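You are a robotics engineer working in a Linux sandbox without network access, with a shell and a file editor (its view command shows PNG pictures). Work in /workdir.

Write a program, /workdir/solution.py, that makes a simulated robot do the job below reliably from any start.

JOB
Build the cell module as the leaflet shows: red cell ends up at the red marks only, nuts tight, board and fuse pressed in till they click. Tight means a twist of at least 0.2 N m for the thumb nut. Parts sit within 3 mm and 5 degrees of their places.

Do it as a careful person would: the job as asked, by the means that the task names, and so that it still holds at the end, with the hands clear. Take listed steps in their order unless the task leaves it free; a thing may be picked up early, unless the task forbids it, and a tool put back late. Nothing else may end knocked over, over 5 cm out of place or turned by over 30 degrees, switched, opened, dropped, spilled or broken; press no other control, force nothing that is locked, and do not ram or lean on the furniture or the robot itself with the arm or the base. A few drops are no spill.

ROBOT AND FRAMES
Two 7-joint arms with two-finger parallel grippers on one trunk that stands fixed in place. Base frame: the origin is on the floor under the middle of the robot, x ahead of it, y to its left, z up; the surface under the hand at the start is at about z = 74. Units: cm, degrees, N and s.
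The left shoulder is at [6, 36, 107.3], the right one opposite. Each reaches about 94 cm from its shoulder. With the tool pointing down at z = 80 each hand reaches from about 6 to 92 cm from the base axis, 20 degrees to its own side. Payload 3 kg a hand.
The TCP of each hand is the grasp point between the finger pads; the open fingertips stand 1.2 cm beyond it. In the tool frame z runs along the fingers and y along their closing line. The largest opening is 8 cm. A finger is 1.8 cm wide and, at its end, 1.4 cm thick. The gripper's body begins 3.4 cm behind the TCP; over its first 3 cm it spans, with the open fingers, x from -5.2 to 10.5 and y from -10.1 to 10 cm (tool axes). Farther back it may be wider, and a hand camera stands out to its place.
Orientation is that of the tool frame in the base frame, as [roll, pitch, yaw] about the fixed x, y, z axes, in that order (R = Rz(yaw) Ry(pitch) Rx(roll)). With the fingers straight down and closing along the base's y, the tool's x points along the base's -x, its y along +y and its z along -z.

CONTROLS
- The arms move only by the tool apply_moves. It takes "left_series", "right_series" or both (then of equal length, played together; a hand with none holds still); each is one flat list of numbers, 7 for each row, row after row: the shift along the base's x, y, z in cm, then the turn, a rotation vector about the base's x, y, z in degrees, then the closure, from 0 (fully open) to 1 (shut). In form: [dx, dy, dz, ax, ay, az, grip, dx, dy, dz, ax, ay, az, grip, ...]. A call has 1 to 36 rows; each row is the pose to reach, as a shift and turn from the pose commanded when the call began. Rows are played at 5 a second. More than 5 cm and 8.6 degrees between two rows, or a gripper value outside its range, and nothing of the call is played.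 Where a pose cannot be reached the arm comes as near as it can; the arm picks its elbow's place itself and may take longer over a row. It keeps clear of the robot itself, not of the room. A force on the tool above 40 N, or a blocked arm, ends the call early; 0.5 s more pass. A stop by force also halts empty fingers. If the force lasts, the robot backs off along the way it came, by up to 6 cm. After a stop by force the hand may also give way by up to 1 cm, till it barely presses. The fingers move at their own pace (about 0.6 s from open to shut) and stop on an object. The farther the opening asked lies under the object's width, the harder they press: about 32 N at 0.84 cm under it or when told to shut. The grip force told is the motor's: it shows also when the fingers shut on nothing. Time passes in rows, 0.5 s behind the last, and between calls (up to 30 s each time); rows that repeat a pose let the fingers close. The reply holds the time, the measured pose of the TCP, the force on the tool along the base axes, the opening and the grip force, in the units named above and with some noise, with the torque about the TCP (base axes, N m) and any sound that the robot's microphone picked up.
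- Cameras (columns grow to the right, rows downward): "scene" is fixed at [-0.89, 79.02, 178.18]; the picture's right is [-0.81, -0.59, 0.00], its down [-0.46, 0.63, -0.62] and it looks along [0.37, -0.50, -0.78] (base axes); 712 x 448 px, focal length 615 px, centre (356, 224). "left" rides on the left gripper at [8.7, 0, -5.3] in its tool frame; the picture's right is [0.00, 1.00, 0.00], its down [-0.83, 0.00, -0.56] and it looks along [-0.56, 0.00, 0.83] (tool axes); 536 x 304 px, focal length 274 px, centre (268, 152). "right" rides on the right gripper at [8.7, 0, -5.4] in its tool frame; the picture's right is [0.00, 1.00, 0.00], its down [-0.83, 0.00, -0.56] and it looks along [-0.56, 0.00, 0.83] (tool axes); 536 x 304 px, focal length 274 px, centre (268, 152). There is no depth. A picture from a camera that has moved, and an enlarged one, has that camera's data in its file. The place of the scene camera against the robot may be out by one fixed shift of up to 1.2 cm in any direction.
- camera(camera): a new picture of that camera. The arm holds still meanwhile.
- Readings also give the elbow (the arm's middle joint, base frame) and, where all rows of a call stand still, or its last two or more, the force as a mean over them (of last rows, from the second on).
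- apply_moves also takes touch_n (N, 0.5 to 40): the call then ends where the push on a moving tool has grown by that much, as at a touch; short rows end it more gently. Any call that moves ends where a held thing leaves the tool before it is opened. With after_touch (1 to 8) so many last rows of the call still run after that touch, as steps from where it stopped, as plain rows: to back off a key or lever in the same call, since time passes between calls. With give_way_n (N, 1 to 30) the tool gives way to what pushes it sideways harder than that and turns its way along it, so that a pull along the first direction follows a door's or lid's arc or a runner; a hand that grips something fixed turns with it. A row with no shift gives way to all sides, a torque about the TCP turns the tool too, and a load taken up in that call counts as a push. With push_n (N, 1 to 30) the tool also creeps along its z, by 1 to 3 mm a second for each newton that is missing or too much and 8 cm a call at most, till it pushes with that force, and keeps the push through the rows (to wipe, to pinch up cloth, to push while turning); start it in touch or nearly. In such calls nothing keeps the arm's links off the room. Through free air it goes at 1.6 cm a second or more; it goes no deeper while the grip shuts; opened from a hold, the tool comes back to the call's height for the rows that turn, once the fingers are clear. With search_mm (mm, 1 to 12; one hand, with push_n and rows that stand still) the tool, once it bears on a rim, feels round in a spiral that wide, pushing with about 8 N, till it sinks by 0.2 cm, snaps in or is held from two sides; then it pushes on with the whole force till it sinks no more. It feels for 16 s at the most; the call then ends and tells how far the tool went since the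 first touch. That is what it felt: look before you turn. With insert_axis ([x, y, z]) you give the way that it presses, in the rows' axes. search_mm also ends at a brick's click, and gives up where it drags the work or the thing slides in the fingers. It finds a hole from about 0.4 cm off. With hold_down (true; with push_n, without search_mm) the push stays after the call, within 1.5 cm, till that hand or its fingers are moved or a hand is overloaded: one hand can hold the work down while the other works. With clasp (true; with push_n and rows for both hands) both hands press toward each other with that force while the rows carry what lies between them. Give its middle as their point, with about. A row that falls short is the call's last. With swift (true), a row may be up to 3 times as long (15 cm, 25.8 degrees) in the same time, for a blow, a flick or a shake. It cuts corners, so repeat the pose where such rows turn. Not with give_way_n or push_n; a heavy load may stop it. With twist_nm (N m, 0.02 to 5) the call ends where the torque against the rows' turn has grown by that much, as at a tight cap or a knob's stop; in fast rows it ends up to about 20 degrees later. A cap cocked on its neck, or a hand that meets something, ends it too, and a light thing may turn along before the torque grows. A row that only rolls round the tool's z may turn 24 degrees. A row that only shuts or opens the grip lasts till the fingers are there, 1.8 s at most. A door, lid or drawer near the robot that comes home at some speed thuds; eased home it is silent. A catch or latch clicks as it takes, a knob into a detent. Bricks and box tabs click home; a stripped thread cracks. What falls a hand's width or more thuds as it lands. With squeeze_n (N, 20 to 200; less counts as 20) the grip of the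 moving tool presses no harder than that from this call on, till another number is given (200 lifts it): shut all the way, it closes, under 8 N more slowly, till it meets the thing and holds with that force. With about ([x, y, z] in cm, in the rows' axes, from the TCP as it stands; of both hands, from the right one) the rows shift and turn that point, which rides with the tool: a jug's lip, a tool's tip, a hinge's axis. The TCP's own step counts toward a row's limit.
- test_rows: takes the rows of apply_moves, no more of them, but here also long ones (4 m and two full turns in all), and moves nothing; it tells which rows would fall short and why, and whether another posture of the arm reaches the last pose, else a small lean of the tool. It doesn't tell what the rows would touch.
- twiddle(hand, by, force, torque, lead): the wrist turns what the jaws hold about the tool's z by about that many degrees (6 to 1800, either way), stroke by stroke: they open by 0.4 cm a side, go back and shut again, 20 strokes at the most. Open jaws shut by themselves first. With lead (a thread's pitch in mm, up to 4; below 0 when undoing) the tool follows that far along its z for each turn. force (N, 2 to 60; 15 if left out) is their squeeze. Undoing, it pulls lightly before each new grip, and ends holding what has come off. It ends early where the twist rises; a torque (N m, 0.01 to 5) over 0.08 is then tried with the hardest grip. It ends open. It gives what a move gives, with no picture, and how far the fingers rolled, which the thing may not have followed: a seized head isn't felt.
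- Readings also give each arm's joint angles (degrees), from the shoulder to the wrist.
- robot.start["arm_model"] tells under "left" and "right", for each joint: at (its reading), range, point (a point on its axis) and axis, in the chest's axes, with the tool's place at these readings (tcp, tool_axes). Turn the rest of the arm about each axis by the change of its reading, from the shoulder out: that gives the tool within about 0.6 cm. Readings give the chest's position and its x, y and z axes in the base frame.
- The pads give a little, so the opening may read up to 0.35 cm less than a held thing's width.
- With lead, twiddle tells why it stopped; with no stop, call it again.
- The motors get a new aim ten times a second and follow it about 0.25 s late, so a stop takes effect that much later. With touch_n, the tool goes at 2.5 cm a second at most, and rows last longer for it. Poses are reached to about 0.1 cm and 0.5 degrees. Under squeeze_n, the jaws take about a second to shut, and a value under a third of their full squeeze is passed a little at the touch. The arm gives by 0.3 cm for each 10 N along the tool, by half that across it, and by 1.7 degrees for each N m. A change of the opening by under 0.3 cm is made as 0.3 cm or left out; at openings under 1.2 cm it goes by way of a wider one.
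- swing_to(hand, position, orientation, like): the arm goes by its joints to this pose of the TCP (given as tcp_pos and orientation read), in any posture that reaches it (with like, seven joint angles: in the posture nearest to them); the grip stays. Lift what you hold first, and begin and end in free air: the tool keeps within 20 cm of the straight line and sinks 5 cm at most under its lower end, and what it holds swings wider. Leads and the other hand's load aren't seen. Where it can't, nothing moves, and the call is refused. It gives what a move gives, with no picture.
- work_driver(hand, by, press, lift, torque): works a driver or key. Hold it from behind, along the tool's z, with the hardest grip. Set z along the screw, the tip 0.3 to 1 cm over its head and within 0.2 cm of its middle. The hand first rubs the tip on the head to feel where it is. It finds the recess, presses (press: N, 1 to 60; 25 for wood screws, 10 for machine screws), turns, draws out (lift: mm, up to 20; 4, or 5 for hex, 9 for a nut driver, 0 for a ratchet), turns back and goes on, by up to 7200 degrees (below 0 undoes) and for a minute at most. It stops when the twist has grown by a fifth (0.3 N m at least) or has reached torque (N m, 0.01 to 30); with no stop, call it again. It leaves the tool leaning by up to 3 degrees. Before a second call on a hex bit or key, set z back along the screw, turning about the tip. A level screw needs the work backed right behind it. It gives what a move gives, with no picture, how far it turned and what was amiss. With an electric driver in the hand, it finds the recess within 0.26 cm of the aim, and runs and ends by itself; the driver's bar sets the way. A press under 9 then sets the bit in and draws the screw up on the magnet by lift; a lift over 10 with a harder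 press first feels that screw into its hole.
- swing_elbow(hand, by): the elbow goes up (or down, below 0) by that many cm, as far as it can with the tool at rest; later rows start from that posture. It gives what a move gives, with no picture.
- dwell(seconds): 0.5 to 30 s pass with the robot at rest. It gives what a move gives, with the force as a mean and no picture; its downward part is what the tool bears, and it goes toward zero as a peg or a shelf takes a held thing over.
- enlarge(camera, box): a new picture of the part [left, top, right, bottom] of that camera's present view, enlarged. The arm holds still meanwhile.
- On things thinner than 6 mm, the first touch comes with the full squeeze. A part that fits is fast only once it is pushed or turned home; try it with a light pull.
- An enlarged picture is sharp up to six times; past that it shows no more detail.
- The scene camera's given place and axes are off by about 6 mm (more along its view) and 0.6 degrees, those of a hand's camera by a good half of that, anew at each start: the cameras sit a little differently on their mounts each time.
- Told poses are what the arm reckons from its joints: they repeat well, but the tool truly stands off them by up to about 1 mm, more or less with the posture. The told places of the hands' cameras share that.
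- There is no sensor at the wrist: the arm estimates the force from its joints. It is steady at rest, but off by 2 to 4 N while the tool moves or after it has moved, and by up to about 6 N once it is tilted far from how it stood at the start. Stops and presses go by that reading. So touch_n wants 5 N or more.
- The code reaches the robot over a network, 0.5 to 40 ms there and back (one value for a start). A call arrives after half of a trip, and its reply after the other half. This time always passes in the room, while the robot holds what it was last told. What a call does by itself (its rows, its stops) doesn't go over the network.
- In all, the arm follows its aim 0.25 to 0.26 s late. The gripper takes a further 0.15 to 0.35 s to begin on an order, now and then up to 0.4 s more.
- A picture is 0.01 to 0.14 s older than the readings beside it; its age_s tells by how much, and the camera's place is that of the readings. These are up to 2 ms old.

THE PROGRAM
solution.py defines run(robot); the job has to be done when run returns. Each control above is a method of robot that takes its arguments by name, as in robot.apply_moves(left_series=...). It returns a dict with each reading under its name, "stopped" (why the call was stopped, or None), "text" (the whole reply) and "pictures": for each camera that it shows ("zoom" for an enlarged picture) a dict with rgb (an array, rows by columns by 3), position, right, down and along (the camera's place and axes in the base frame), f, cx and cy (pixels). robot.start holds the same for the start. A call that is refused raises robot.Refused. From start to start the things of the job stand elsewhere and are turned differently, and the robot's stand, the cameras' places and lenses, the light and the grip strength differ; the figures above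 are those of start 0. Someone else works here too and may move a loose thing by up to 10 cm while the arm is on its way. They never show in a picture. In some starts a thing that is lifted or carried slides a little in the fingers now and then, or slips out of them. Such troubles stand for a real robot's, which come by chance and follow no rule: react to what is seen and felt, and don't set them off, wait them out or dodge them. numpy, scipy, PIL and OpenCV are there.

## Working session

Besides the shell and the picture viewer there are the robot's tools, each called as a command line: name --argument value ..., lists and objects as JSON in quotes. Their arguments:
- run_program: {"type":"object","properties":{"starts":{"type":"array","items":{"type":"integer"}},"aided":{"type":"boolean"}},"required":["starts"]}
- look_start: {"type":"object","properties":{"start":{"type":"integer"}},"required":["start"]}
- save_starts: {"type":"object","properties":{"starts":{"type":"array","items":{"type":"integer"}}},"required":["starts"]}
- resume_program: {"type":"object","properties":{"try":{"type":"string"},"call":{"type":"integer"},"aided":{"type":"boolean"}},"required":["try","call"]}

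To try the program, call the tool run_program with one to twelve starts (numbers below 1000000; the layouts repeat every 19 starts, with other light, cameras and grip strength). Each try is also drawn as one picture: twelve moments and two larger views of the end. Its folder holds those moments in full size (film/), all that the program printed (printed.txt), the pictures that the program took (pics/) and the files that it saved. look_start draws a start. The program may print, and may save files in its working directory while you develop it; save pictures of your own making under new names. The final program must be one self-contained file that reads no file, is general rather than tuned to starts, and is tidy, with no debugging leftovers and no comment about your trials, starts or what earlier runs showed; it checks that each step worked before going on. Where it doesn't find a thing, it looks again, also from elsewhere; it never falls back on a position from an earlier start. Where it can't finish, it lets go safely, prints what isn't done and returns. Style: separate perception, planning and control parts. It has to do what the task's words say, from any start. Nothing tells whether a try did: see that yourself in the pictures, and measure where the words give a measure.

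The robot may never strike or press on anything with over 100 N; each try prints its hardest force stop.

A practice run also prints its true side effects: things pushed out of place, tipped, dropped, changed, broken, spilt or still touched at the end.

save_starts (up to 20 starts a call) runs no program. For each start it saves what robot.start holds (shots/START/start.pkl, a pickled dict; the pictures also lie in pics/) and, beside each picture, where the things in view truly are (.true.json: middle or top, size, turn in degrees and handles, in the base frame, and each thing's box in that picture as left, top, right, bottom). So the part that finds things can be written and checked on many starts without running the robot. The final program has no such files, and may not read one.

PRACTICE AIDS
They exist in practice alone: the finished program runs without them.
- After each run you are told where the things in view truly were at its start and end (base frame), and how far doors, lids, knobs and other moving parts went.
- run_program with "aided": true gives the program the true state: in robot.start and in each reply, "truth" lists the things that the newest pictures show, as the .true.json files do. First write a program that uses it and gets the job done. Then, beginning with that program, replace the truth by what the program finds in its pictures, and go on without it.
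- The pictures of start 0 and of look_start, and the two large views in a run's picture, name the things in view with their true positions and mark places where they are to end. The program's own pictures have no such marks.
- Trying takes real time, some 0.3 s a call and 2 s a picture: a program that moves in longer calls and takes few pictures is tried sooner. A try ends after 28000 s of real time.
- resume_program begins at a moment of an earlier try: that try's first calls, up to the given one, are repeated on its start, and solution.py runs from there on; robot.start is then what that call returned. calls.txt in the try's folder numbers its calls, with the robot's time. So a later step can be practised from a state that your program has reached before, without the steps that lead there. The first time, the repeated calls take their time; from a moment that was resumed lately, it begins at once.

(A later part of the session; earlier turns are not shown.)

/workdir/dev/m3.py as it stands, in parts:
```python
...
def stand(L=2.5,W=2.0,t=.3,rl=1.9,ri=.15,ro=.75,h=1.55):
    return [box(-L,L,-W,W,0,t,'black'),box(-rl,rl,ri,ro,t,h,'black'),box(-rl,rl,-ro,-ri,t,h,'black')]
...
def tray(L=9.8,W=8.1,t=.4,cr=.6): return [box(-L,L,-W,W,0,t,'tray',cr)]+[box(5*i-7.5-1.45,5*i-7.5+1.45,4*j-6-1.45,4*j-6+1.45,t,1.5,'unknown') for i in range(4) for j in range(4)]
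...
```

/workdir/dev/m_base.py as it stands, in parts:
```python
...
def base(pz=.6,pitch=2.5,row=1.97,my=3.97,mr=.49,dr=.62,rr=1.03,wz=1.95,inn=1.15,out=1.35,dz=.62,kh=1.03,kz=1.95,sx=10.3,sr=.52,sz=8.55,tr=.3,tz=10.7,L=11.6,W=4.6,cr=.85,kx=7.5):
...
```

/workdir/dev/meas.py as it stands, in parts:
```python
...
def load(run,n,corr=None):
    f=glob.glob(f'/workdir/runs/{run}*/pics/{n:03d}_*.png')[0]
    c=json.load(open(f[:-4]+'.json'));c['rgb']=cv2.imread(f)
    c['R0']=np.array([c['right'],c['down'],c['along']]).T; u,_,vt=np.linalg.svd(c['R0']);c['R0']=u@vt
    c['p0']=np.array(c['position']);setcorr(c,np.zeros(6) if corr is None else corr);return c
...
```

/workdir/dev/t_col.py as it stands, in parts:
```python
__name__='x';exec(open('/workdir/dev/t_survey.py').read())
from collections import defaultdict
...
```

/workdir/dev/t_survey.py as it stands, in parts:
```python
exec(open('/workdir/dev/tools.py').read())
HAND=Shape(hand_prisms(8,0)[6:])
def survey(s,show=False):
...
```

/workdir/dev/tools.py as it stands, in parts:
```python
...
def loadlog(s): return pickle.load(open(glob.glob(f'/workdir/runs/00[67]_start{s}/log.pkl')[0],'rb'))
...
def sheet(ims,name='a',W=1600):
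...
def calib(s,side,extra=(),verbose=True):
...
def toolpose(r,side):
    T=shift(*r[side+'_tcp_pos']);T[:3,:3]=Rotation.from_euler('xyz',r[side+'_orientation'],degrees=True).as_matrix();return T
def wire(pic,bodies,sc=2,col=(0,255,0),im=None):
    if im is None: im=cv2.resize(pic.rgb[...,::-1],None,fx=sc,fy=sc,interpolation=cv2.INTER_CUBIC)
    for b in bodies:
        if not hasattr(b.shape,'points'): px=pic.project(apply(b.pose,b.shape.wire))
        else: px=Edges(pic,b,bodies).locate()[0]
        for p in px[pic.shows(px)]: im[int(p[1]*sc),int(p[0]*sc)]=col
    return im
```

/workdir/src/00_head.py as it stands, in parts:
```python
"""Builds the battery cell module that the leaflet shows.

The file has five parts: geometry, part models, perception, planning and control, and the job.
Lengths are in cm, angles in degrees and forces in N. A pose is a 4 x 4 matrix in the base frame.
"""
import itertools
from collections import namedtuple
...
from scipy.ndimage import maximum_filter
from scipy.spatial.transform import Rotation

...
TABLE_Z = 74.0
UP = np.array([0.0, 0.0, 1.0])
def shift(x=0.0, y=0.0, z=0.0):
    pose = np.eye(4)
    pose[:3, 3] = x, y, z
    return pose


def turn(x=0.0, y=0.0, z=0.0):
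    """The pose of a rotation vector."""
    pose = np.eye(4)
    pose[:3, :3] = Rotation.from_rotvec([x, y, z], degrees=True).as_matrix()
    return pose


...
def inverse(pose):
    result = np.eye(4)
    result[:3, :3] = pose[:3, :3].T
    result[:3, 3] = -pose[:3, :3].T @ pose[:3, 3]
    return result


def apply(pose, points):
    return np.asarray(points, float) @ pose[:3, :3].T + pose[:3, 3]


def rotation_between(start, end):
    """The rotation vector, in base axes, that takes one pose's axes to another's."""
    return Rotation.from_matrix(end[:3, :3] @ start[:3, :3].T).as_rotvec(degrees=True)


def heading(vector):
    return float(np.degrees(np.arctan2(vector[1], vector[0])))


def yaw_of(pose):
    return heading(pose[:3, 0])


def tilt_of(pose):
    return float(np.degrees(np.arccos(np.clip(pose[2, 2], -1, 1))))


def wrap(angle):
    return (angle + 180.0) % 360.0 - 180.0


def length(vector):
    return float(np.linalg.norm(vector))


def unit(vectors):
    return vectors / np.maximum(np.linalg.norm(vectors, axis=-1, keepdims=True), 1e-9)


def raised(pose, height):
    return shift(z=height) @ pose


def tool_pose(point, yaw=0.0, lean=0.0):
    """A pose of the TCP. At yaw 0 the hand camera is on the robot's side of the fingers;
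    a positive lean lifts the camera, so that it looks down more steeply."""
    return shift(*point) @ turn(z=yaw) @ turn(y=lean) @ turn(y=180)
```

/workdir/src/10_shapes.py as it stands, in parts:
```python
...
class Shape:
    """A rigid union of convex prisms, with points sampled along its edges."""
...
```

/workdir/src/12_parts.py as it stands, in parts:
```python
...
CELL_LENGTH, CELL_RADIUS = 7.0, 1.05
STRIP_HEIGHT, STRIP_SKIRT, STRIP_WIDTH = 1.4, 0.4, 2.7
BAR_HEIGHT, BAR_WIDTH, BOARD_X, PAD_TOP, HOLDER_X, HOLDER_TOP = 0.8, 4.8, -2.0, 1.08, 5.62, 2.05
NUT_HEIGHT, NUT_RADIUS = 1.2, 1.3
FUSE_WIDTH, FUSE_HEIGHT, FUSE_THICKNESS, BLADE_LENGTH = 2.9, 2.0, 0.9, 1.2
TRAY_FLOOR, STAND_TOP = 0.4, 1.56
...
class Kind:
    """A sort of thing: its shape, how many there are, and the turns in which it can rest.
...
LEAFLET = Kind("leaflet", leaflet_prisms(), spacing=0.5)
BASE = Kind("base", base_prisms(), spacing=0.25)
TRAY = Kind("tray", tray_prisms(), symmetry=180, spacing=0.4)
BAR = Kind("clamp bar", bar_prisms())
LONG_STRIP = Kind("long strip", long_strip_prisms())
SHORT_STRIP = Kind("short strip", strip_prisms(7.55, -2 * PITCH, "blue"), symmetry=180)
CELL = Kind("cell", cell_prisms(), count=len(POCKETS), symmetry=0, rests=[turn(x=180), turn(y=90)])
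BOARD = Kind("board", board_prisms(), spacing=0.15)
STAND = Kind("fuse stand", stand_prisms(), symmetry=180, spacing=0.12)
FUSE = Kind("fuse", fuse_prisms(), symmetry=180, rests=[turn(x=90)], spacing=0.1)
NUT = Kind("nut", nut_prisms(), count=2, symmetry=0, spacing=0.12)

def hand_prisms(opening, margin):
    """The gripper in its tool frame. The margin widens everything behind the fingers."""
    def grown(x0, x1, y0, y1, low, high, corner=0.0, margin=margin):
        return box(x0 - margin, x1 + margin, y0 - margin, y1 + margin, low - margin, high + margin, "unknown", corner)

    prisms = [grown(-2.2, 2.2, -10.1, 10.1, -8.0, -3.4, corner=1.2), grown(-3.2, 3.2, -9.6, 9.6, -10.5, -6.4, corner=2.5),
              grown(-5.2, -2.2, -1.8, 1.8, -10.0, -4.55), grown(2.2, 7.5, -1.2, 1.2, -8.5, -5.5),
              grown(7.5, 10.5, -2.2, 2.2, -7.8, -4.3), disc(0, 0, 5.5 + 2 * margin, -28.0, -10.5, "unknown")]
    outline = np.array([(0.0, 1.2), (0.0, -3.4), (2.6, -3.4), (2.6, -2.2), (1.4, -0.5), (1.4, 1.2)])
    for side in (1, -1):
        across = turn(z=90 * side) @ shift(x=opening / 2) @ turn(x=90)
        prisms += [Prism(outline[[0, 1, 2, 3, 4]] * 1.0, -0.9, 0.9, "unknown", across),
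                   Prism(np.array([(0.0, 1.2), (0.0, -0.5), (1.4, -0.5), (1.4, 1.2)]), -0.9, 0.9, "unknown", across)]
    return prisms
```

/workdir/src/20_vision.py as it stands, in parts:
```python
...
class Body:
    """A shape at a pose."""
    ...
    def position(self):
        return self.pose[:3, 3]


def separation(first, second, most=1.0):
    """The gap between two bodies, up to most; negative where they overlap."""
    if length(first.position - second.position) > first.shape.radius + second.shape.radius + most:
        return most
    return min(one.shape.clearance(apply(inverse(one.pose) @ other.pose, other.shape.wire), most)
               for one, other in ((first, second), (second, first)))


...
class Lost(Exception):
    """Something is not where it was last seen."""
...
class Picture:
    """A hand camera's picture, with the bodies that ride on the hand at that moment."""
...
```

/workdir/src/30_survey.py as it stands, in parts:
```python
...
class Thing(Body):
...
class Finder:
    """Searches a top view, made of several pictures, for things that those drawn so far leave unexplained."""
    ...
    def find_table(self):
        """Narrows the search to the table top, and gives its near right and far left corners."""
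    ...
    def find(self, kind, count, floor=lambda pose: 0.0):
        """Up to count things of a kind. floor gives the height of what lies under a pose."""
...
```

```bash
cd /workdir; cat > src/40_scene.py <<'E'


class Scene:
    """What is known of the table and the things on it."""

    def __init__(self):
        self.low = self.high = None
        self.room, self.loose, self.mounted = [], [], {}
        self.leaflet = self.base = self.tray = self.stand = None

    def set_table(self, low, high):
        """Keeps the hands off the wall behind the table and off whatever stands beside it."""
        self.low, self.high = low, high
        zones = [box(high[0] + 0.5, high[0] + 20, low[1] - 20, high[1] + 20, 0, 60, "unknown"),
                 box(low[0], high[0], low[1] - 25, low[1] - 3.4, 0, 12, "unknown"),
                 box(low[0], high[0], high[1] + 3.4, high[1] + 25, 0, 8, "unknown")]
        self.room = [Body(Shape([zone]), shift(z=TABLE_Z)) for zone in zones]

    def things(self, *without):
        fixed = [self.leaflet, self.base, self.tray, self.stand]
        return [thing for thing in [*fixed, *self.mounted, *self.loose] if thing and thing not in without]

    def mount(self, thing):
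        self.mounted[thing] = inverse(self.base.pose) @ thing.pose

    def follow_base(self):
        for thing, relative in self.mounted.items():
            thing.pose = self.base.pose @ relative

    def mounted_of(self, kind):
        return [thing for thing in self.mounted if thing.kind is kind]

    def floor(self, pose):
        """The height over the table of what a thing would stand on there."""
        on_tray = self.tray and (np.abs(apply(inverse(self.tray.pose), pose[:3, 3])[:2]) < TRAY.shape.high[:2]).all()
        return TRAY_FLOOR if on_tray else 0.0

    def module_kind(self):
        """The base with all that is mounted on it, as one kind."""
        prisms = [prism._replace(pose=relative @ prism.pose)
                  for thing, relative in self.mounted.items() for prism in thing.shape.prisms]
        return Kind("module", BASE.shape.prisms + prisms, spacing=0.4) if prisms else BASE

    def read_frame(self, pictures):
        """Finds the table, the leaflet and the module. Gives the search, to go on with."""
        finder = Finder(pictures)
        self.set_table(*finder.find_table())
        self.leaflet, module = (next(iter(finder.find(kind, 1)), None) for kind in (LEAFLET, self.module_kind()))
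        if not self.leaflet or not module:
            raise Lost("the base" if self.leaflet else "the leaflet")
        self.base = Thing(BASE, module.pose)
        self.follow_base()
        return finder

    def read(self, pictures):
        """Finds everything anew."""
        finder = self.read_frame(pictures)
        self.tray = next(iter(finder.find(TRAY, 1)), None)
        self.loose = []
        for kind in (BAR, LONG_STRIP, SHORT_STRIP, CELL, BOARD, STAND, FUSE, NUT):
            found = finder.find(kind, kind.count - len(self.mounted_of(kind)), self.floor)
            if kind is STAND:
                self.stand = next(iter(found), None)
            else:
                self.loose += found
E
cat > src/50_plan.py <<'E'


# ======================================================================================
# Planning
# ======================================================================================

DOWN = turn(y=180)
TIP = 1.2  # how far the fingertips stand beyond the TCP
TRAVEL_Z = TABLE_Z + 12.0  # the hands and their loads travel above this
CAMERA = shift(8.7, 0.0, -5.3) @ turn(y=-34.0)  # a hand camera in its tool frame; it looks along z


@functools.lru_cache(maxsize=None)
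def hand_shape(opening):
    return Shape(hand_prisms(opening, margin=0.25))


@functools.lru_cache(maxsize=None)
def finger_shape(opening):
    """The fingers as they hide things in the hand's own pictures."""
    return Shape(finger_prisms(opening, margin=0.2))


def hand_at(pose, opening):
    return Body(hand_shape(round(opening, 1)), pose)


def lowest(body):
    return apply(body.pose, body.shape.wire)[:, 2].min()


def clearance(scene, body, *without, most=1.0):
    """The gap between a body and everything else but the table, up to most."""
    points = apply(body.pose, body.shape.wire)
    low, high = points.min(0) - most, points.max(0) + most
    gap = most
    for other in scene.things(*without) + scene.room:
        corners = apply(other.pose, other.shape.bounds)
        if (corners.min(0) < high).all() and (corners.max(0) > low).all():
            gap = separation(body, other, gap)
            if gap < 0:
                break
    return gap


def swing_and_yaw(pose):
    """Splits a tool pose into a level rotation vector, its tilt, and the yaw of the upright tool."""
    axis = np.cross(-UP, pose[:3, 2])
    swing = unit(axis) * (180.0 - tilt_of(pose))
    return swing, yaw_of(inverse(turn(*swing)) @ pose @ DOWN)


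class Reach:
    """A rough model of an arm, to rank poses before the robot is asked about them."""

    WRIST, OFFSET, LIMB, MOST = 20.7, 8.8, 36.0, 70.0

    def __init__(self, model, chest):
        self.shoulder = np.array(model["point"][0]) + chest
        self.middle, self.half_range = -np.mean(model["range"][6]), np.ptp(model["range"][6]) / 2

    def stretch(self, pose):
        """The distance from the shoulder to the wrist joint."""
        x, y, z = apply(inverse(pose), self.shoulder)
        return np.hypot(np.hypot(x, y) - self.OFFSET, z + self.WRIST)

    def roll(self, pose):
        """How far the last joint stands from the middle of its range."""
        wrist = apply(pose, [0.0, 0.0, -self.WRIST])
        line = self.shoulder - wrist
        rise = np.sqrt(max(self.LIMB ** 2 - self.stretch(pose) ** 2 / 4, 0.0))
        elbow = wrist + line / 2 + rise * unit(UP - line * line[2] / (line @ line))
        return wrap(heading(apply(inverse(pose), elbow)) - self.middle)

    def strain(self, pose):
        """From 0 for an easy pose to infinity for one out of reach."""
        stretch, roll = self.stretch(pose), abs(self.roll(pose))
        if not 22.0 < stretch < self.MOST or roll > self.half_range - 12:
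            return np.inf
        return (max(stretch - 62.0, 30.0 - stretch, 0.0) / 6) ** 2 + (roll / 150) ** 4

    def line(self, start, end, step=3.0, turn_step=12.0, eased=False):
        """Poses from start to end; the tool turns the way round that keeps the last joint in its range."""
        (swing, yaw), (last_swing, last_yaw) = swing_and_yaw(start), swing_and_yaw(end)
        round_shoulder = wrap(heading(end[:3, 3] - self.shoulder) - heading(start[:3, 3] - self.shoulder))
        expected = self.roll(end) - self.roll(start) + round_shoulder
        spin = expected + wrap(last_yaw - yaw - expected)
        size = max(length(end[:3, 3] - start[:3, 3]) / step, (abs(spin) + length(last_swing - swing)) / turn_step)
        if eased:
            count = int(size + 2.5)
            speeds = np.minimum(np.minimum(np.arange(count), np.arange(count)[::-1]) * 0.4 + 0.3, 1.0)
            while speeds.sum() < size:
                speeds = np.insert(speeds, len(speeds) // 2, 1.0)
        else:
            speeds = np.ones(int(size) + 1)
        return [shift(*(start[:3, 3] + part * (end[:3, 3] - start[:3, 3]))) @ turn(*(swing + part * (last_swing - swing)))
                @ turn(z=yaw + part * spin) @ DOWN for part in np.cumsum(speeds) / speeds.sum()]


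Load = namedtuple("Load", "shape hold")  # hold is its pose in the tool frame


def moving_bodies(pose, opening, load):
    return [hand_at(pose, opening)] + ([Body(load.shape, pose @ load.hold)] if load else [])


def above(pose, opening, load=None):
    """The pose, lifted straight up to the height for travel."""
    return raised(pose, max(0.0, TRAVEL_Z - min(lowest(body) for body in moving_bodies(pose, opening, load))))


def routes(scene, reach, start, end, opening, load=None, without=()):
    """Lists of corners that lead from start to end clear of everything: up, across and down."""
    first, last = above(start, opening, load), above(end, opening, load)
    for lift, back in ((0, 0), (4, 0), (0, 12), (9, 0), (6, 16), (16, 0), (16, 16)):
        corners = [raised(first, lift), raised(last, lift)]
        if back:
            across = reach.line(*corners)
            corners.insert(1, shift(x=-back) @ across[len(across) // 2])
        samples = [pose for one, other in zip(corners, corners[1:]) for pose in reach.line(one, other, 2.5, 15.0)]
        bodies = [body for pose in samples for body in moving_bodies(pose, opening, load)]
        wanted = min(1.0, *(clearance(scene, hand_at(pose, opening), *without) - 0.2 for pose in (first, last)))
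        if all(lowest(body) > TRAVEL_Z - 2.5 and clearance(scene, body, *without) >= wanted for body in bodies):
            yield corners + [end]


def view_pose(target, distance, yaw, lean):
    """The tool pose from which the hand camera looks at a point from that far."""
    camera = tool_pose([0, 0, 0], yaw, lean) @ CAMERA
    return tool_pose(target - distance * camera[:3, 2] - camera[:3, 3], yaw, lean)


class Grip(namedtuple("Grip", "point along width spin lean roll cost", defaults=[0.0, 0.0, 0.0, 0.0])):
    """A way to take a thing: the TCP at a point of it, and the tool's yaw at spin degrees from its axis along."""

    def on(self, pose):
        yaw = self.spin + (0.0 if self.along is None else heading(pose[:3, self.along]))
        tool = tool_pose(apply(pose, self.point), yaw) @ turn(x=self.roll) @ turn(y=self.lean)
        tips = list(itertools.product((-0.9, 0.9), (-self.width / 2 - 1.8, self.width / 2 + 1.8), (TIP,)))
        return raised(tool, max(0.0, TABLE_Z + 0.12 - apply(tool, tips)[:, 2].min()))

    def opening(self):
        """How wide the fingers stand on the way down."""
        askew = np.radians(min(self.spin % 180, -self.spin % 180)) if self.along is not None else 0.0
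        return min(8.0, self.width / np.cos(askew) + 1.8 * np.tan(askew) + 0.6)


def is_lying(thing):
    return 45 < tilt_of(thing.pose) < 135


def upright_grips(thing):
    """Grips from straight above on a thing that stands as it will be mounted."""
    kind = thing.kind
    if kind is CELL:
        point = (0, 0, np.sign(thing.pose[2, 2]) * (CELL_LENGTH / 2 - 0.15))
        return [Grip(point, None, 2 * CELL_RADIUS, spin) for spin in range(-180, 180, 15)]
    if kind is NUT:
        return [Grip((0, 0, TIP + 0.25), None, 2 * NUT_RADIUS, spin) for spin in range(-180, 180, 15)]
    places, height, width = {
        BAR: ((0, 2, -2, 4, -4), TIP + 0.13, BAR_WIDTH), BOARD: ((0, 0.8, -0.8), TIP + 0.13, 3.3),
        SHORT_STRIP: ((0, 2, -2, 4, -4), TIP + 0.6, STRIP_WIDTH), LONG_STRIP: ((0, 2, -2, 7.7), TIP + 0.6, STRIP_WIDTH),
        FUSE: ((0,), FUSE_HEIGHT - 0.3, FUSE_THICKNESS)}[kind]
    return [Grip((x, 0, height), 0, width, spin, lean, cost=abs(x) / 4 + abs(lean) / 10)
            for x in places for spin in (0, 180) for lean in (0, 15, -15)]


def righting_grips(thing, end):
    """Slanted grips on a lying cell or fuse, after which it can be turned with that end (1 or -1) up."""
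    places, width = ((2.4, 1.2, 0.0), 2 * CELL_RADIUS) if thing.kind is CELL else ((1.5,), FUSE_WIDTH)
    slants = [(0, 48), (180, -30)] if thing.kind is CELL else [(180, -30)]
    return [Grip((0, 0, end * z), 2, width, spin + (180 if end < 0 else 0), lean, cost=number / 2)
            for number, z in enumerate(places) for spin, lean in slants]


def shifting_grips(thing):
    """All grips on a lying cell or fuse, to get it out of a tight spot; it turns to the pads as they shut."""
    places, width = ((0, 1.2, -1.2, 2.4, -2.4), 2 * CELL_RADIUS) if thing.kind is CELL else ((1.0,), FUSE_WIDTH)
    askews = (0, 15, -15, 30, -30, 42, -42) if thing.kind is CELL else (0, 12, -12)
    return [Grip((0, 0, z), 2, width, side + askew, lean, roll, abs(z) / 3 + abs(askew) / 12 + abs(lean) / 25 + abs(roll) / 8)
            for z in places for side in (0, 180) for askew in askews for lean in (0, 25, -20, 45) for roll in (0, 12, -12)]


def held_pose(thing, grip, tool):
    """The thing's pose in the tool frame once the pads have centred and squared it."""
    hold = inverse(tool) @ thing.pose
    axis = hold[:3, 2 if grip.along is None else grip.along]
    point = apply(hold, grip.point)
    square = shift(*point * [1, 0, 1]) @ aligning(axis, axis * [1, 0, 1]) @ shift(*-point)
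    if thing.kind.symmetry:
        square = square @ shift(*point) @ aligning(*closing_axis(square @ hold)) @ shift(*-point)
    return square @ hold


def closing_axis(hold):
    """The held thing's axis that lies nearest to the closing line, and that line."""
    axis = hold[:3, np.abs(hold[1, :3]).argmax()]
    return axis, np.array([0.0, np.sign(axis[1]), 0.0])


def tool_for(kind, goal, hold, near):
    """The tool pose, of those like near, that puts the held thing at its goal."""
    if kind.symmetry:
        options = [goal @ turn(z=spin) @ inverse(hold) for spin in range(0, 360, kind.symmetry)]
        return min(options, key=lambda pose: length(rotation_between(near, pose)))
    turned = aligning((near @ hold)[:3, 2], goal[:3, 2]) @ near
    return shift(*(goal[:3, 3] - (turned @ hold)[:3, 3])) @ turned


def tools_for(kind, goal, hold, step=15):
    """All tool poses that put the held thing at its goal."""
    first = goal @ inverse(hold)
    if not kind.symmetry and abs(goal[2, 2]) > 0.9:
        goal = shift(*goal[:3, 3]) @ turn(z=wrap(yaw_of(goal) - swing_and_yaw(first)[1])) @ shift(*-goal[:3, 3]) @ goal
    return [goal @ turn(z=spin) @ inverse(hold) for spin in range(0, 360, kind.symmetry or step)]


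Move = namedtuple("Move", "cost arm thing grip pick place")


class Planner:
    """Chooses the arm, the grip and the poses for moving a thing."""

    LEAST_GAP = 0.08

    def __init__(self, scene, arms):
        self.scene, self.arms, self.gaps = scene, arms, {}

    def cost(self, arm, pose, opening, thing):
        """How awkward a pose of the hand is; infinite where it is out of reach or touches something."""
        strain = arm.reach.strain(pose)
        if strain == np.inf:
            return strain
        key = (thing, round(opening, 1), *np.round(pose[:3].ravel(), 2))
        if key not in self.gaps:
            hand = hand_at(pose, opening)
            self.gaps[key] = clearance(self.scene, hand, thing, most=0.6) if lowest(hand) > TABLE_Z else -1.0
        gap = self.gaps[key]
        return strain + 6 * (0.6 - gap) ** 2 if gap > self.LEAST_GAP else np.inf

    def picks(self, thing, grips):
        """(cost, arm, grip, pose) for each way to take the thing, the best first."""
        ways = []
        for grip, arm in itertools.product(grips, self.arms):
            pose = grip.on(thing.pose)
            across = max(0.0, -np.sign(arm.reach.shoulder[1]) * pose[1, 3])
            cost = grip.cost + self.cost(arm, pose, grip.opening(), thing) + across / 10 + 0.5 * arm.parked
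            if cost < np.inf:
                ways.append((cost, arm, grip, pose))
        return sorted(ways, key=lambda way: way[0])

    def moves(self, thing, grips, goals):
        """The ways to take the thing to one of the goals, the best first."""
        moves = []
        for cost, arm, grip, pick in self.picks(thing, grips)[:40]:
            hold = held_pose(thing, grip, pick)
            for place in (pose for goal in goals for pose in tools_for(thing.kind, goal, hold)):
                if tilt_of(place) > 115:
                    turning = abs(arm.reach.roll(place) - arm.reach.roll(pick)) / 300
                    total = cost + turning + self.cost(arm, place, grip.width + RELEASE, thing)
                    if total < np.inf:
                        moves.append(Move(total, arm, thing, grip, pick, place))
        return sorted(moves, key=lambda move: move.cost)

    def free_spots(self, thing, room):
        """Points of the table with that much room round them, those near the thing and the middle first."""
        scene = self.scene
        xs, ys = (np.arange(low + room + 1, high - room - 1, 3.0) for low, high in zip(scene.low, scene.high))
        spots = np.array(list(itertools.product(xs, ys)))
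        taken = np.vstack([apply(other.pose, other.shape.wire[::3])[:, :2] for other in scene.things(thing)])
        gaps = cKDTree(taken).query(spots)[0]
        free = (gaps > room) & (spots[:, 0] < scene.leaflet.position[0] - room)
        away = np.linalg.norm(spots - (thing.position[:2] + scene.base.position[:2]) / 2, axis=1)
        return spots[free][np.argsort((away / 8 - np.minimum(gaps, 9))[free])]


RELEASE = 0.45  # how much wider than a thing the fingers open to let it go
E
python3 - <<'E'
p='/workdir/src/12_parts.py';s=open(p).read()
a=s.index('def hand_prisms')
s=s[:a]+'''def finger_prisms(opening, margin=0.0):
    """The two fingers in the tool frame: each a pad, and a root that flares outward behind it."""
    tip, thick, half = 1.2 + margin, 1.4 + margin, 0.9 + margin
    pad = np.array([(0.0, tip), (0.0, -0.5), (thick, -0.5), (thick, tip)])
    root = np.array([(0.0, -0.5), (0.0, -3.4), (thick + 1.2, -3.4), (thick + 1.2, -2.2), (thick, -0.5)])
    return [Prism(outline, -half, half, "unknown", turn(z=side) @ shift(x=opening / 2 - margin / 2) @ turn(x=90))
            for side in (90, -90) for outline in (pad, root)]


def hand_prisms(opening, margin):
    """The fingers, and with a margin the palm, its box, the camera on its stalk and the wrist."""
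    blocks = [(-2.2, 2.2, 10.1, -8.0, -3.4, 1.2), (-3.2, 3.2, 9.6, -10.5, -6.4, 2.5), (-5.2, -2.2, 1.8, -10.0, -4.55, 0.0),
              (2.2, 7.5, 1.2, -8.5, -5.5, 0.0), (7.5, 10.5, 2.2, -7.8, -4.3, 0.0), (-6.0, 6.0, 6.0, -28.0, -10.5, 5.0)]
    return finger_prisms(opening) + [
        box(x0 - margin, x1 + margin, -half - margin, half + margin, low - margin, high + margin, "unknown", corner)
        for x0, x1, half, low, high, corner in blocks]
'''
open(p,'w').write(s)
p='/workdir/src/00_head.py';s=open(p).read()
s=s.replace('import itertools','import functools\nimport itertools').replace('from scipy.spatial.tr','from scipy.spatial import cKDTree\nfrom scipy.spatial.tr')
s=s.replace('''def heading(''','''def aligning(start, end):
    """The least turn that takes one direction to another."""
    axis = np.cross(unit(start), unit(end))
    return turn(*unit(axis) * np.degrees(np.arctan2(length(axis), unit(start) @ unit(end))))


def heading(''')
open(p,'w').write(s)
p='/workdir/dev/t_survey.py';s=open(p).read()
s=s.replace('Shape(hand_prisms(8,0)[6:])','finger_shape(8)')
open(p,'w').write(s)
E
cat > dev/t_scenes.py <<'E'
# caches the scenes of all layouts (poses only)
exec(open('/workdir/dev/tools.py').read())
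out={}
for s in range(19):
    log,tr=loadlog(s);M={sd:calib(s,sd,verbose=False)[0] for sd in('left','right')}
    pics=[Picture(c,M[sd],[Body(finger_shape(8),toolpose(r,sd))]) for t,sd,c,r in log if t=='s']
    pics+=[Picture(c,M[sd],[Body(finger_shape(8),toolpose(r,sd))]) for t,sd,c,r in (log[7],log[-1]) if t!='s']
    S=Scene();S.read(pics);hi=np.array([max(S.high[0],S.leaflet.position[0]+19.5),S.high[1]])
    out[s]=(S.low,hi,[(t.kind.name,t.pose) for t in S.things()])
    cells=np.array([t['centre'] for t in tr if 'cell' in t['name']]);got=np.array([c.position for c in S.loose if c.kind is CELL])
    print(s,len(S.things()),np.linalg.norm(cells[:,None]-got,axis=2).min(1).max().round(2),S.high[0]-S.leaflet.position[0],S.leaflet.position[0]-S.low[0],flush=True)
pickle.dump(out,open('/workdir/dev/scenes.pkl','wb'))
E
python3 dev/t_scenes.py
```

```text
0 24 0.24 20.087813083294954 30.57885358337171
1 24 0.2 16.9542380224145 32.37909531091883
2 24 0.27 20.360346102628483 33.30632056403819
3 24 0.22 19.81009283219484 31.189907167805153
4 24 0.27 11.262882737904448 33.40378392876222
5 24 0.3 10.918616578909862 33.414716754423466
6 24 0.26 11.35455788905962 33.31210877760705
7 24 7.98 11.959865604178376 33.37346772915495
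8 24 0.25 16.09731917851863 33.2360141548147
9 24 0.26 16.225388094753697 33.44127857191296
10 24 0.29 20.09565052504764 33.23768280828569
11 24 0.26 16.08429851359925 33.24903481973408
12 23 0.47 11.341545864948628 32.9917874683847
13 24 0.2 16.808546482418265 32.191453517581735
14 24 0.28 20.074294998337848 30.592371668328816
15 24 0.37 19.862463151525247 33.47087018180808
16 24 0.21 10.584413251059203 33.4155867489408
17 24 0.32 20.546623510983714 33.12004315568296
18 23 9.92 10.247128770706325 33.419537895960346
```

```bash
cd /workdir; cat >> dev/tools.py <<'E'
class FakeArm:
    def __init__(s,side):
        st=pickle.load(open('/workdir/shots/0/start.pkl','rb'));s.side=side;s.parked=False
        s.reach=Reach(st['arm_model'][side],np.array(st['chest position']))
def loadscene(s):
    lo,hi,T=pickle.load(open('/workdir/dev/scenes.pkl','rb'))[s];S=Scene();S.set_table(lo,hi)
    K={k.name:k for k in globals().values() if isinstance(k,Kind)}
    for n,p in T:
        t=Thing(K[n],p);a={'leaflet':'leaflet','base':'base','tray':'tray','fuse stand':'stand'}.get(n)
        if a: setattr(S,a,t)
        else: S.loose.append(t)
    return S
E
cat > dev/t_plan.py <<'E'
exec(open('/workdir/dev/tools.py').read())
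arms=[FakeArm('left'),FakeArm('right')];print([(a.reach.middle,a.reach.shoulder) for a in arms])
def d(ways): return '-' if not ways else '%d %.1f %s s%d l%d r%d z%.1f'%(len(ways),ways[0][0],ways[0][1].side[0],ways[0][2].spin,ways[0][2].lean,ways[0][2].roll,ways[0][2].point[2])
for s in range(19):
    S=loadscene(s);P=Planner(S,arms);t0=time.time();txt=[]
    for t in S.loose:
        if t.kind is CELL and is_lying(t):
            txt.append('LY R[%s] S[%s]'%(d(P.picks(t,righting_grips(t,1))),d(P.picks(t,shifting_grips(t)))))
            S2=loadscene(s);S2.loose=[x for x in S2.loose if x.kind is not CELL or is_lying(x)];t2=[x for x in S2.loose if x.kind is CELL][0];P2=Planner(S2,arms)
            for k in POCKETS[:-1]: c=Thing(CELL,S2.base.pose@shift(k.x,k.y,4.15));S2.mount(c)
            txt.append('late R[%s] S[%s]'%(d(P2.picks(t2,righting_grips(t2,1))),d(P2.picks(t2,shifting_grips(t2)))))
    S.loose=[x for x in S.loose if x.kind is not CELL];P=Planner(S,arms)
    for t in S.loose:
        if t.kind is not FUSE:
            w=P.picks(t,upright_grips(t))
            if not w or w[0][0]>1.2: txt.append('%s[%s]'%(t.kind.name,d(w)))
    S.loose=[x for x in S.loose if x.kind is FUSE];P=Planner(S,arms)
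    for t in S.loose: txt.append('FU R[%s] S[%s] M%d'%(d(P.picks(t,righting_grips(t,1))),d(P.picks(t,shifting_grips(t))),len(P.moves(t,righting_grips(t,1),[S.stand.pose@shift(z=STAND_TOP+.3)]))))
    print(s,'%.0fs'%(time.time()-t0),' '.join(txt),flush=True)
E
python3 dev/t_plan.py
```

```text
[(np.float64(45.0), array([  6.01,  36.  , 107.29])), (np.float64(45.0), array([  6.01, -36.  , 107.29]))]
0 1s LY R[-] S[-] late R[-] S[4 4.8 l s210 l25 r0 z-2.4] FU R[-] S[36 0.6 r s0 l0 r0 z1.0] M0
1 0s board[-] FU R[-] S[48 0.4 r s180 l0 r0 z1.0] M0
2 1s LY R[-] S[-] late R[-] S[59 1.9 l s0 l-20 r0 z-2.4] board[4 1.7 r s180 l-15 r0 z1.3] FU R[-] S[48 0.4 r s0 l0 r0 z1.0] M0
3 1s LY R[-] S[53 2.0 l s180 l25 r0 z-1.2] late R[-] S[125 0.8 l s0 l0 r0 z-2.4] short strip[30 1.4 r s0 l0 r0 z1.8] FU R[-] S[50 0.3 r s0 l0 r0 z1.0] M0
4 0s board[-] FU R[-] S[32 1.3 r s180 l0 r0 z1.0] M0
5 0s clamp bar[-] FU R[-] S[44 1.1 r s0 l0 r0 z1.0] M0
6 0s FU R[-] S[3 5.0 r s-12 l-20 r-12 z1.0] M0
7 1s LY R[-] S[2 5.2 r s165 l-20 r-12 z-2.4] late R[-] S[2 5.2 r s165 l-20 r-12 z-2.4] board[4 1.7 r s180 l-15 r0 z1.3] FU R[-] S[19 1.8 r s180 l-20 r0 z1.0] M0
8 0s board[2 2.8 r s180 l-15 r0 z1.3] FU R[-] S[2 2.2 r s-12 l0 r0 z1.0] M0
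9 0s board[2 2.2 r s180 l-15 r0 z1.3] FU R[-] S[2 3.9 r s168 l-20 r12 z1.0] M0
10 0s board[4 1.7 r s180 l-15 r0 z1.3] FU R[-] S[19 0.9 r s180 l0 r0 z1.0] M0
11 1s LY R[-] S[10 1.7 l s0 l0 r0 z-1.2] late R[-] S[118 0.8 l s0 l0 r0 z-2.4] board[-] FU R[-] S[46 0.3 r s0 l0 r0 z1.0] M0
12 1s LY R[-] S[2 4.5 l s195 l0 r12 z-2.4] late R[-] S[28 3.1 l s180 l25 r0 z-2.4] clamp bar[-] board[2 3.2 r s180 l15 r0 z1.3]
13 0s board[-] FU R[-] S[31 0.3 r s180 l0 r0 z1.0] M0
14 0s long strip[18 3.6 r s180 l15 r0 z1.8] board[2 2.3 r s180 l-15 r0 z1.3] FU R[-] S[48 0.3 r s180 l0 r0 z1.0] M0
15 2s LY R[-] S[24 0.5 l s180 l0 r0 z0.0] late R[-] S[115 0.6 l s0 l0 r0 z0.0] board[-] FU R[-] S[12 2.1 r s180 l0 r-12 z1.0] M0
16 0s FU R[-] S[9 2.3 r s168 l0 r0 z1.0] M0
17 1s LY R[-] S[-] late R[-] S[-] board[4 1.7 r s180 l-15 r0 z1.3] FU R[-] S[57 0.4 r s180 l0 r0 z1.0] M0
18 2s LY R[-] S[4 1.1 l s180 l0 r0 z-1.2] late R[-] S[54 1.3 l s0 l0 r0 z-1.2] board[3 1.4 r s0 l0 r0 z1.3] FU R[-] S[50 0.4 r s180 l0 r0 z1.0] M0
```

```bash
cd /workdir; cat >> dev/tools.py <<'E'
def topview(S,extra=(),sc=5,label=''):
    lo,hi=S.low-3,S.high+3;im=np.full((int((hi[0]-lo[0])*sc),int((hi[1]-lo[1])*sc),3),60,np.uint8)
    px=lambda p:np.int32(np.round(np.column_stack([(hi[1]-p[:,1])*sc,(hi[0]-p[:,0])*sc])*8))
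    cv2.fillConvexPoly(im,px(np.array([[S.low[0],S.low[1]],[S.low[0],S.high[1]],[S.high[0],S.high[1]],[S.high[0],S.low[1]]])),(162,135,102),shift=3)
    L=[]
    for t in S.things():
        for p in t.shape.prisms:
            c=apply(t.pose@p.pose,[(*o,z) for o in p.outline for z in(p.low,p.high)]);L.append((c[:,2].max(),c,p.paint))
    for _,c,pa in sorted(L,key=lambda x:x[0]): cv2.fillConvexPoly(im,cv2.convexHull(px(c)),PAINTS[pa][0][::-1],cv2.LINE_AA,3)
    for t in extra:
        for p in t.shape.prisms[:-1]:
            c=apply(t.pose@p.pose,[(*o,z) for o in p.outline for z in(p.low,p.high)]);cv2.polylines(im,[cv2.convexHull(px(c))],True,(0,255,255),1,cv2.LINE_AA,3)
    cv2.putText(im,str(label),(4,16),0,.6,(0,255,255),2);return im
E
cat > /tmp/t.py <<'E'
exec(open('/workdir/dev/tools.py').read())
sheet([topview(loadscene(s),label=s,sc=4.8) for s in (0,1,2,4,5,6,8,9,11,12,13,14,15,16,17)],W=1650)
E
python3 /tmp/t.py
```

```text
(no output)
```

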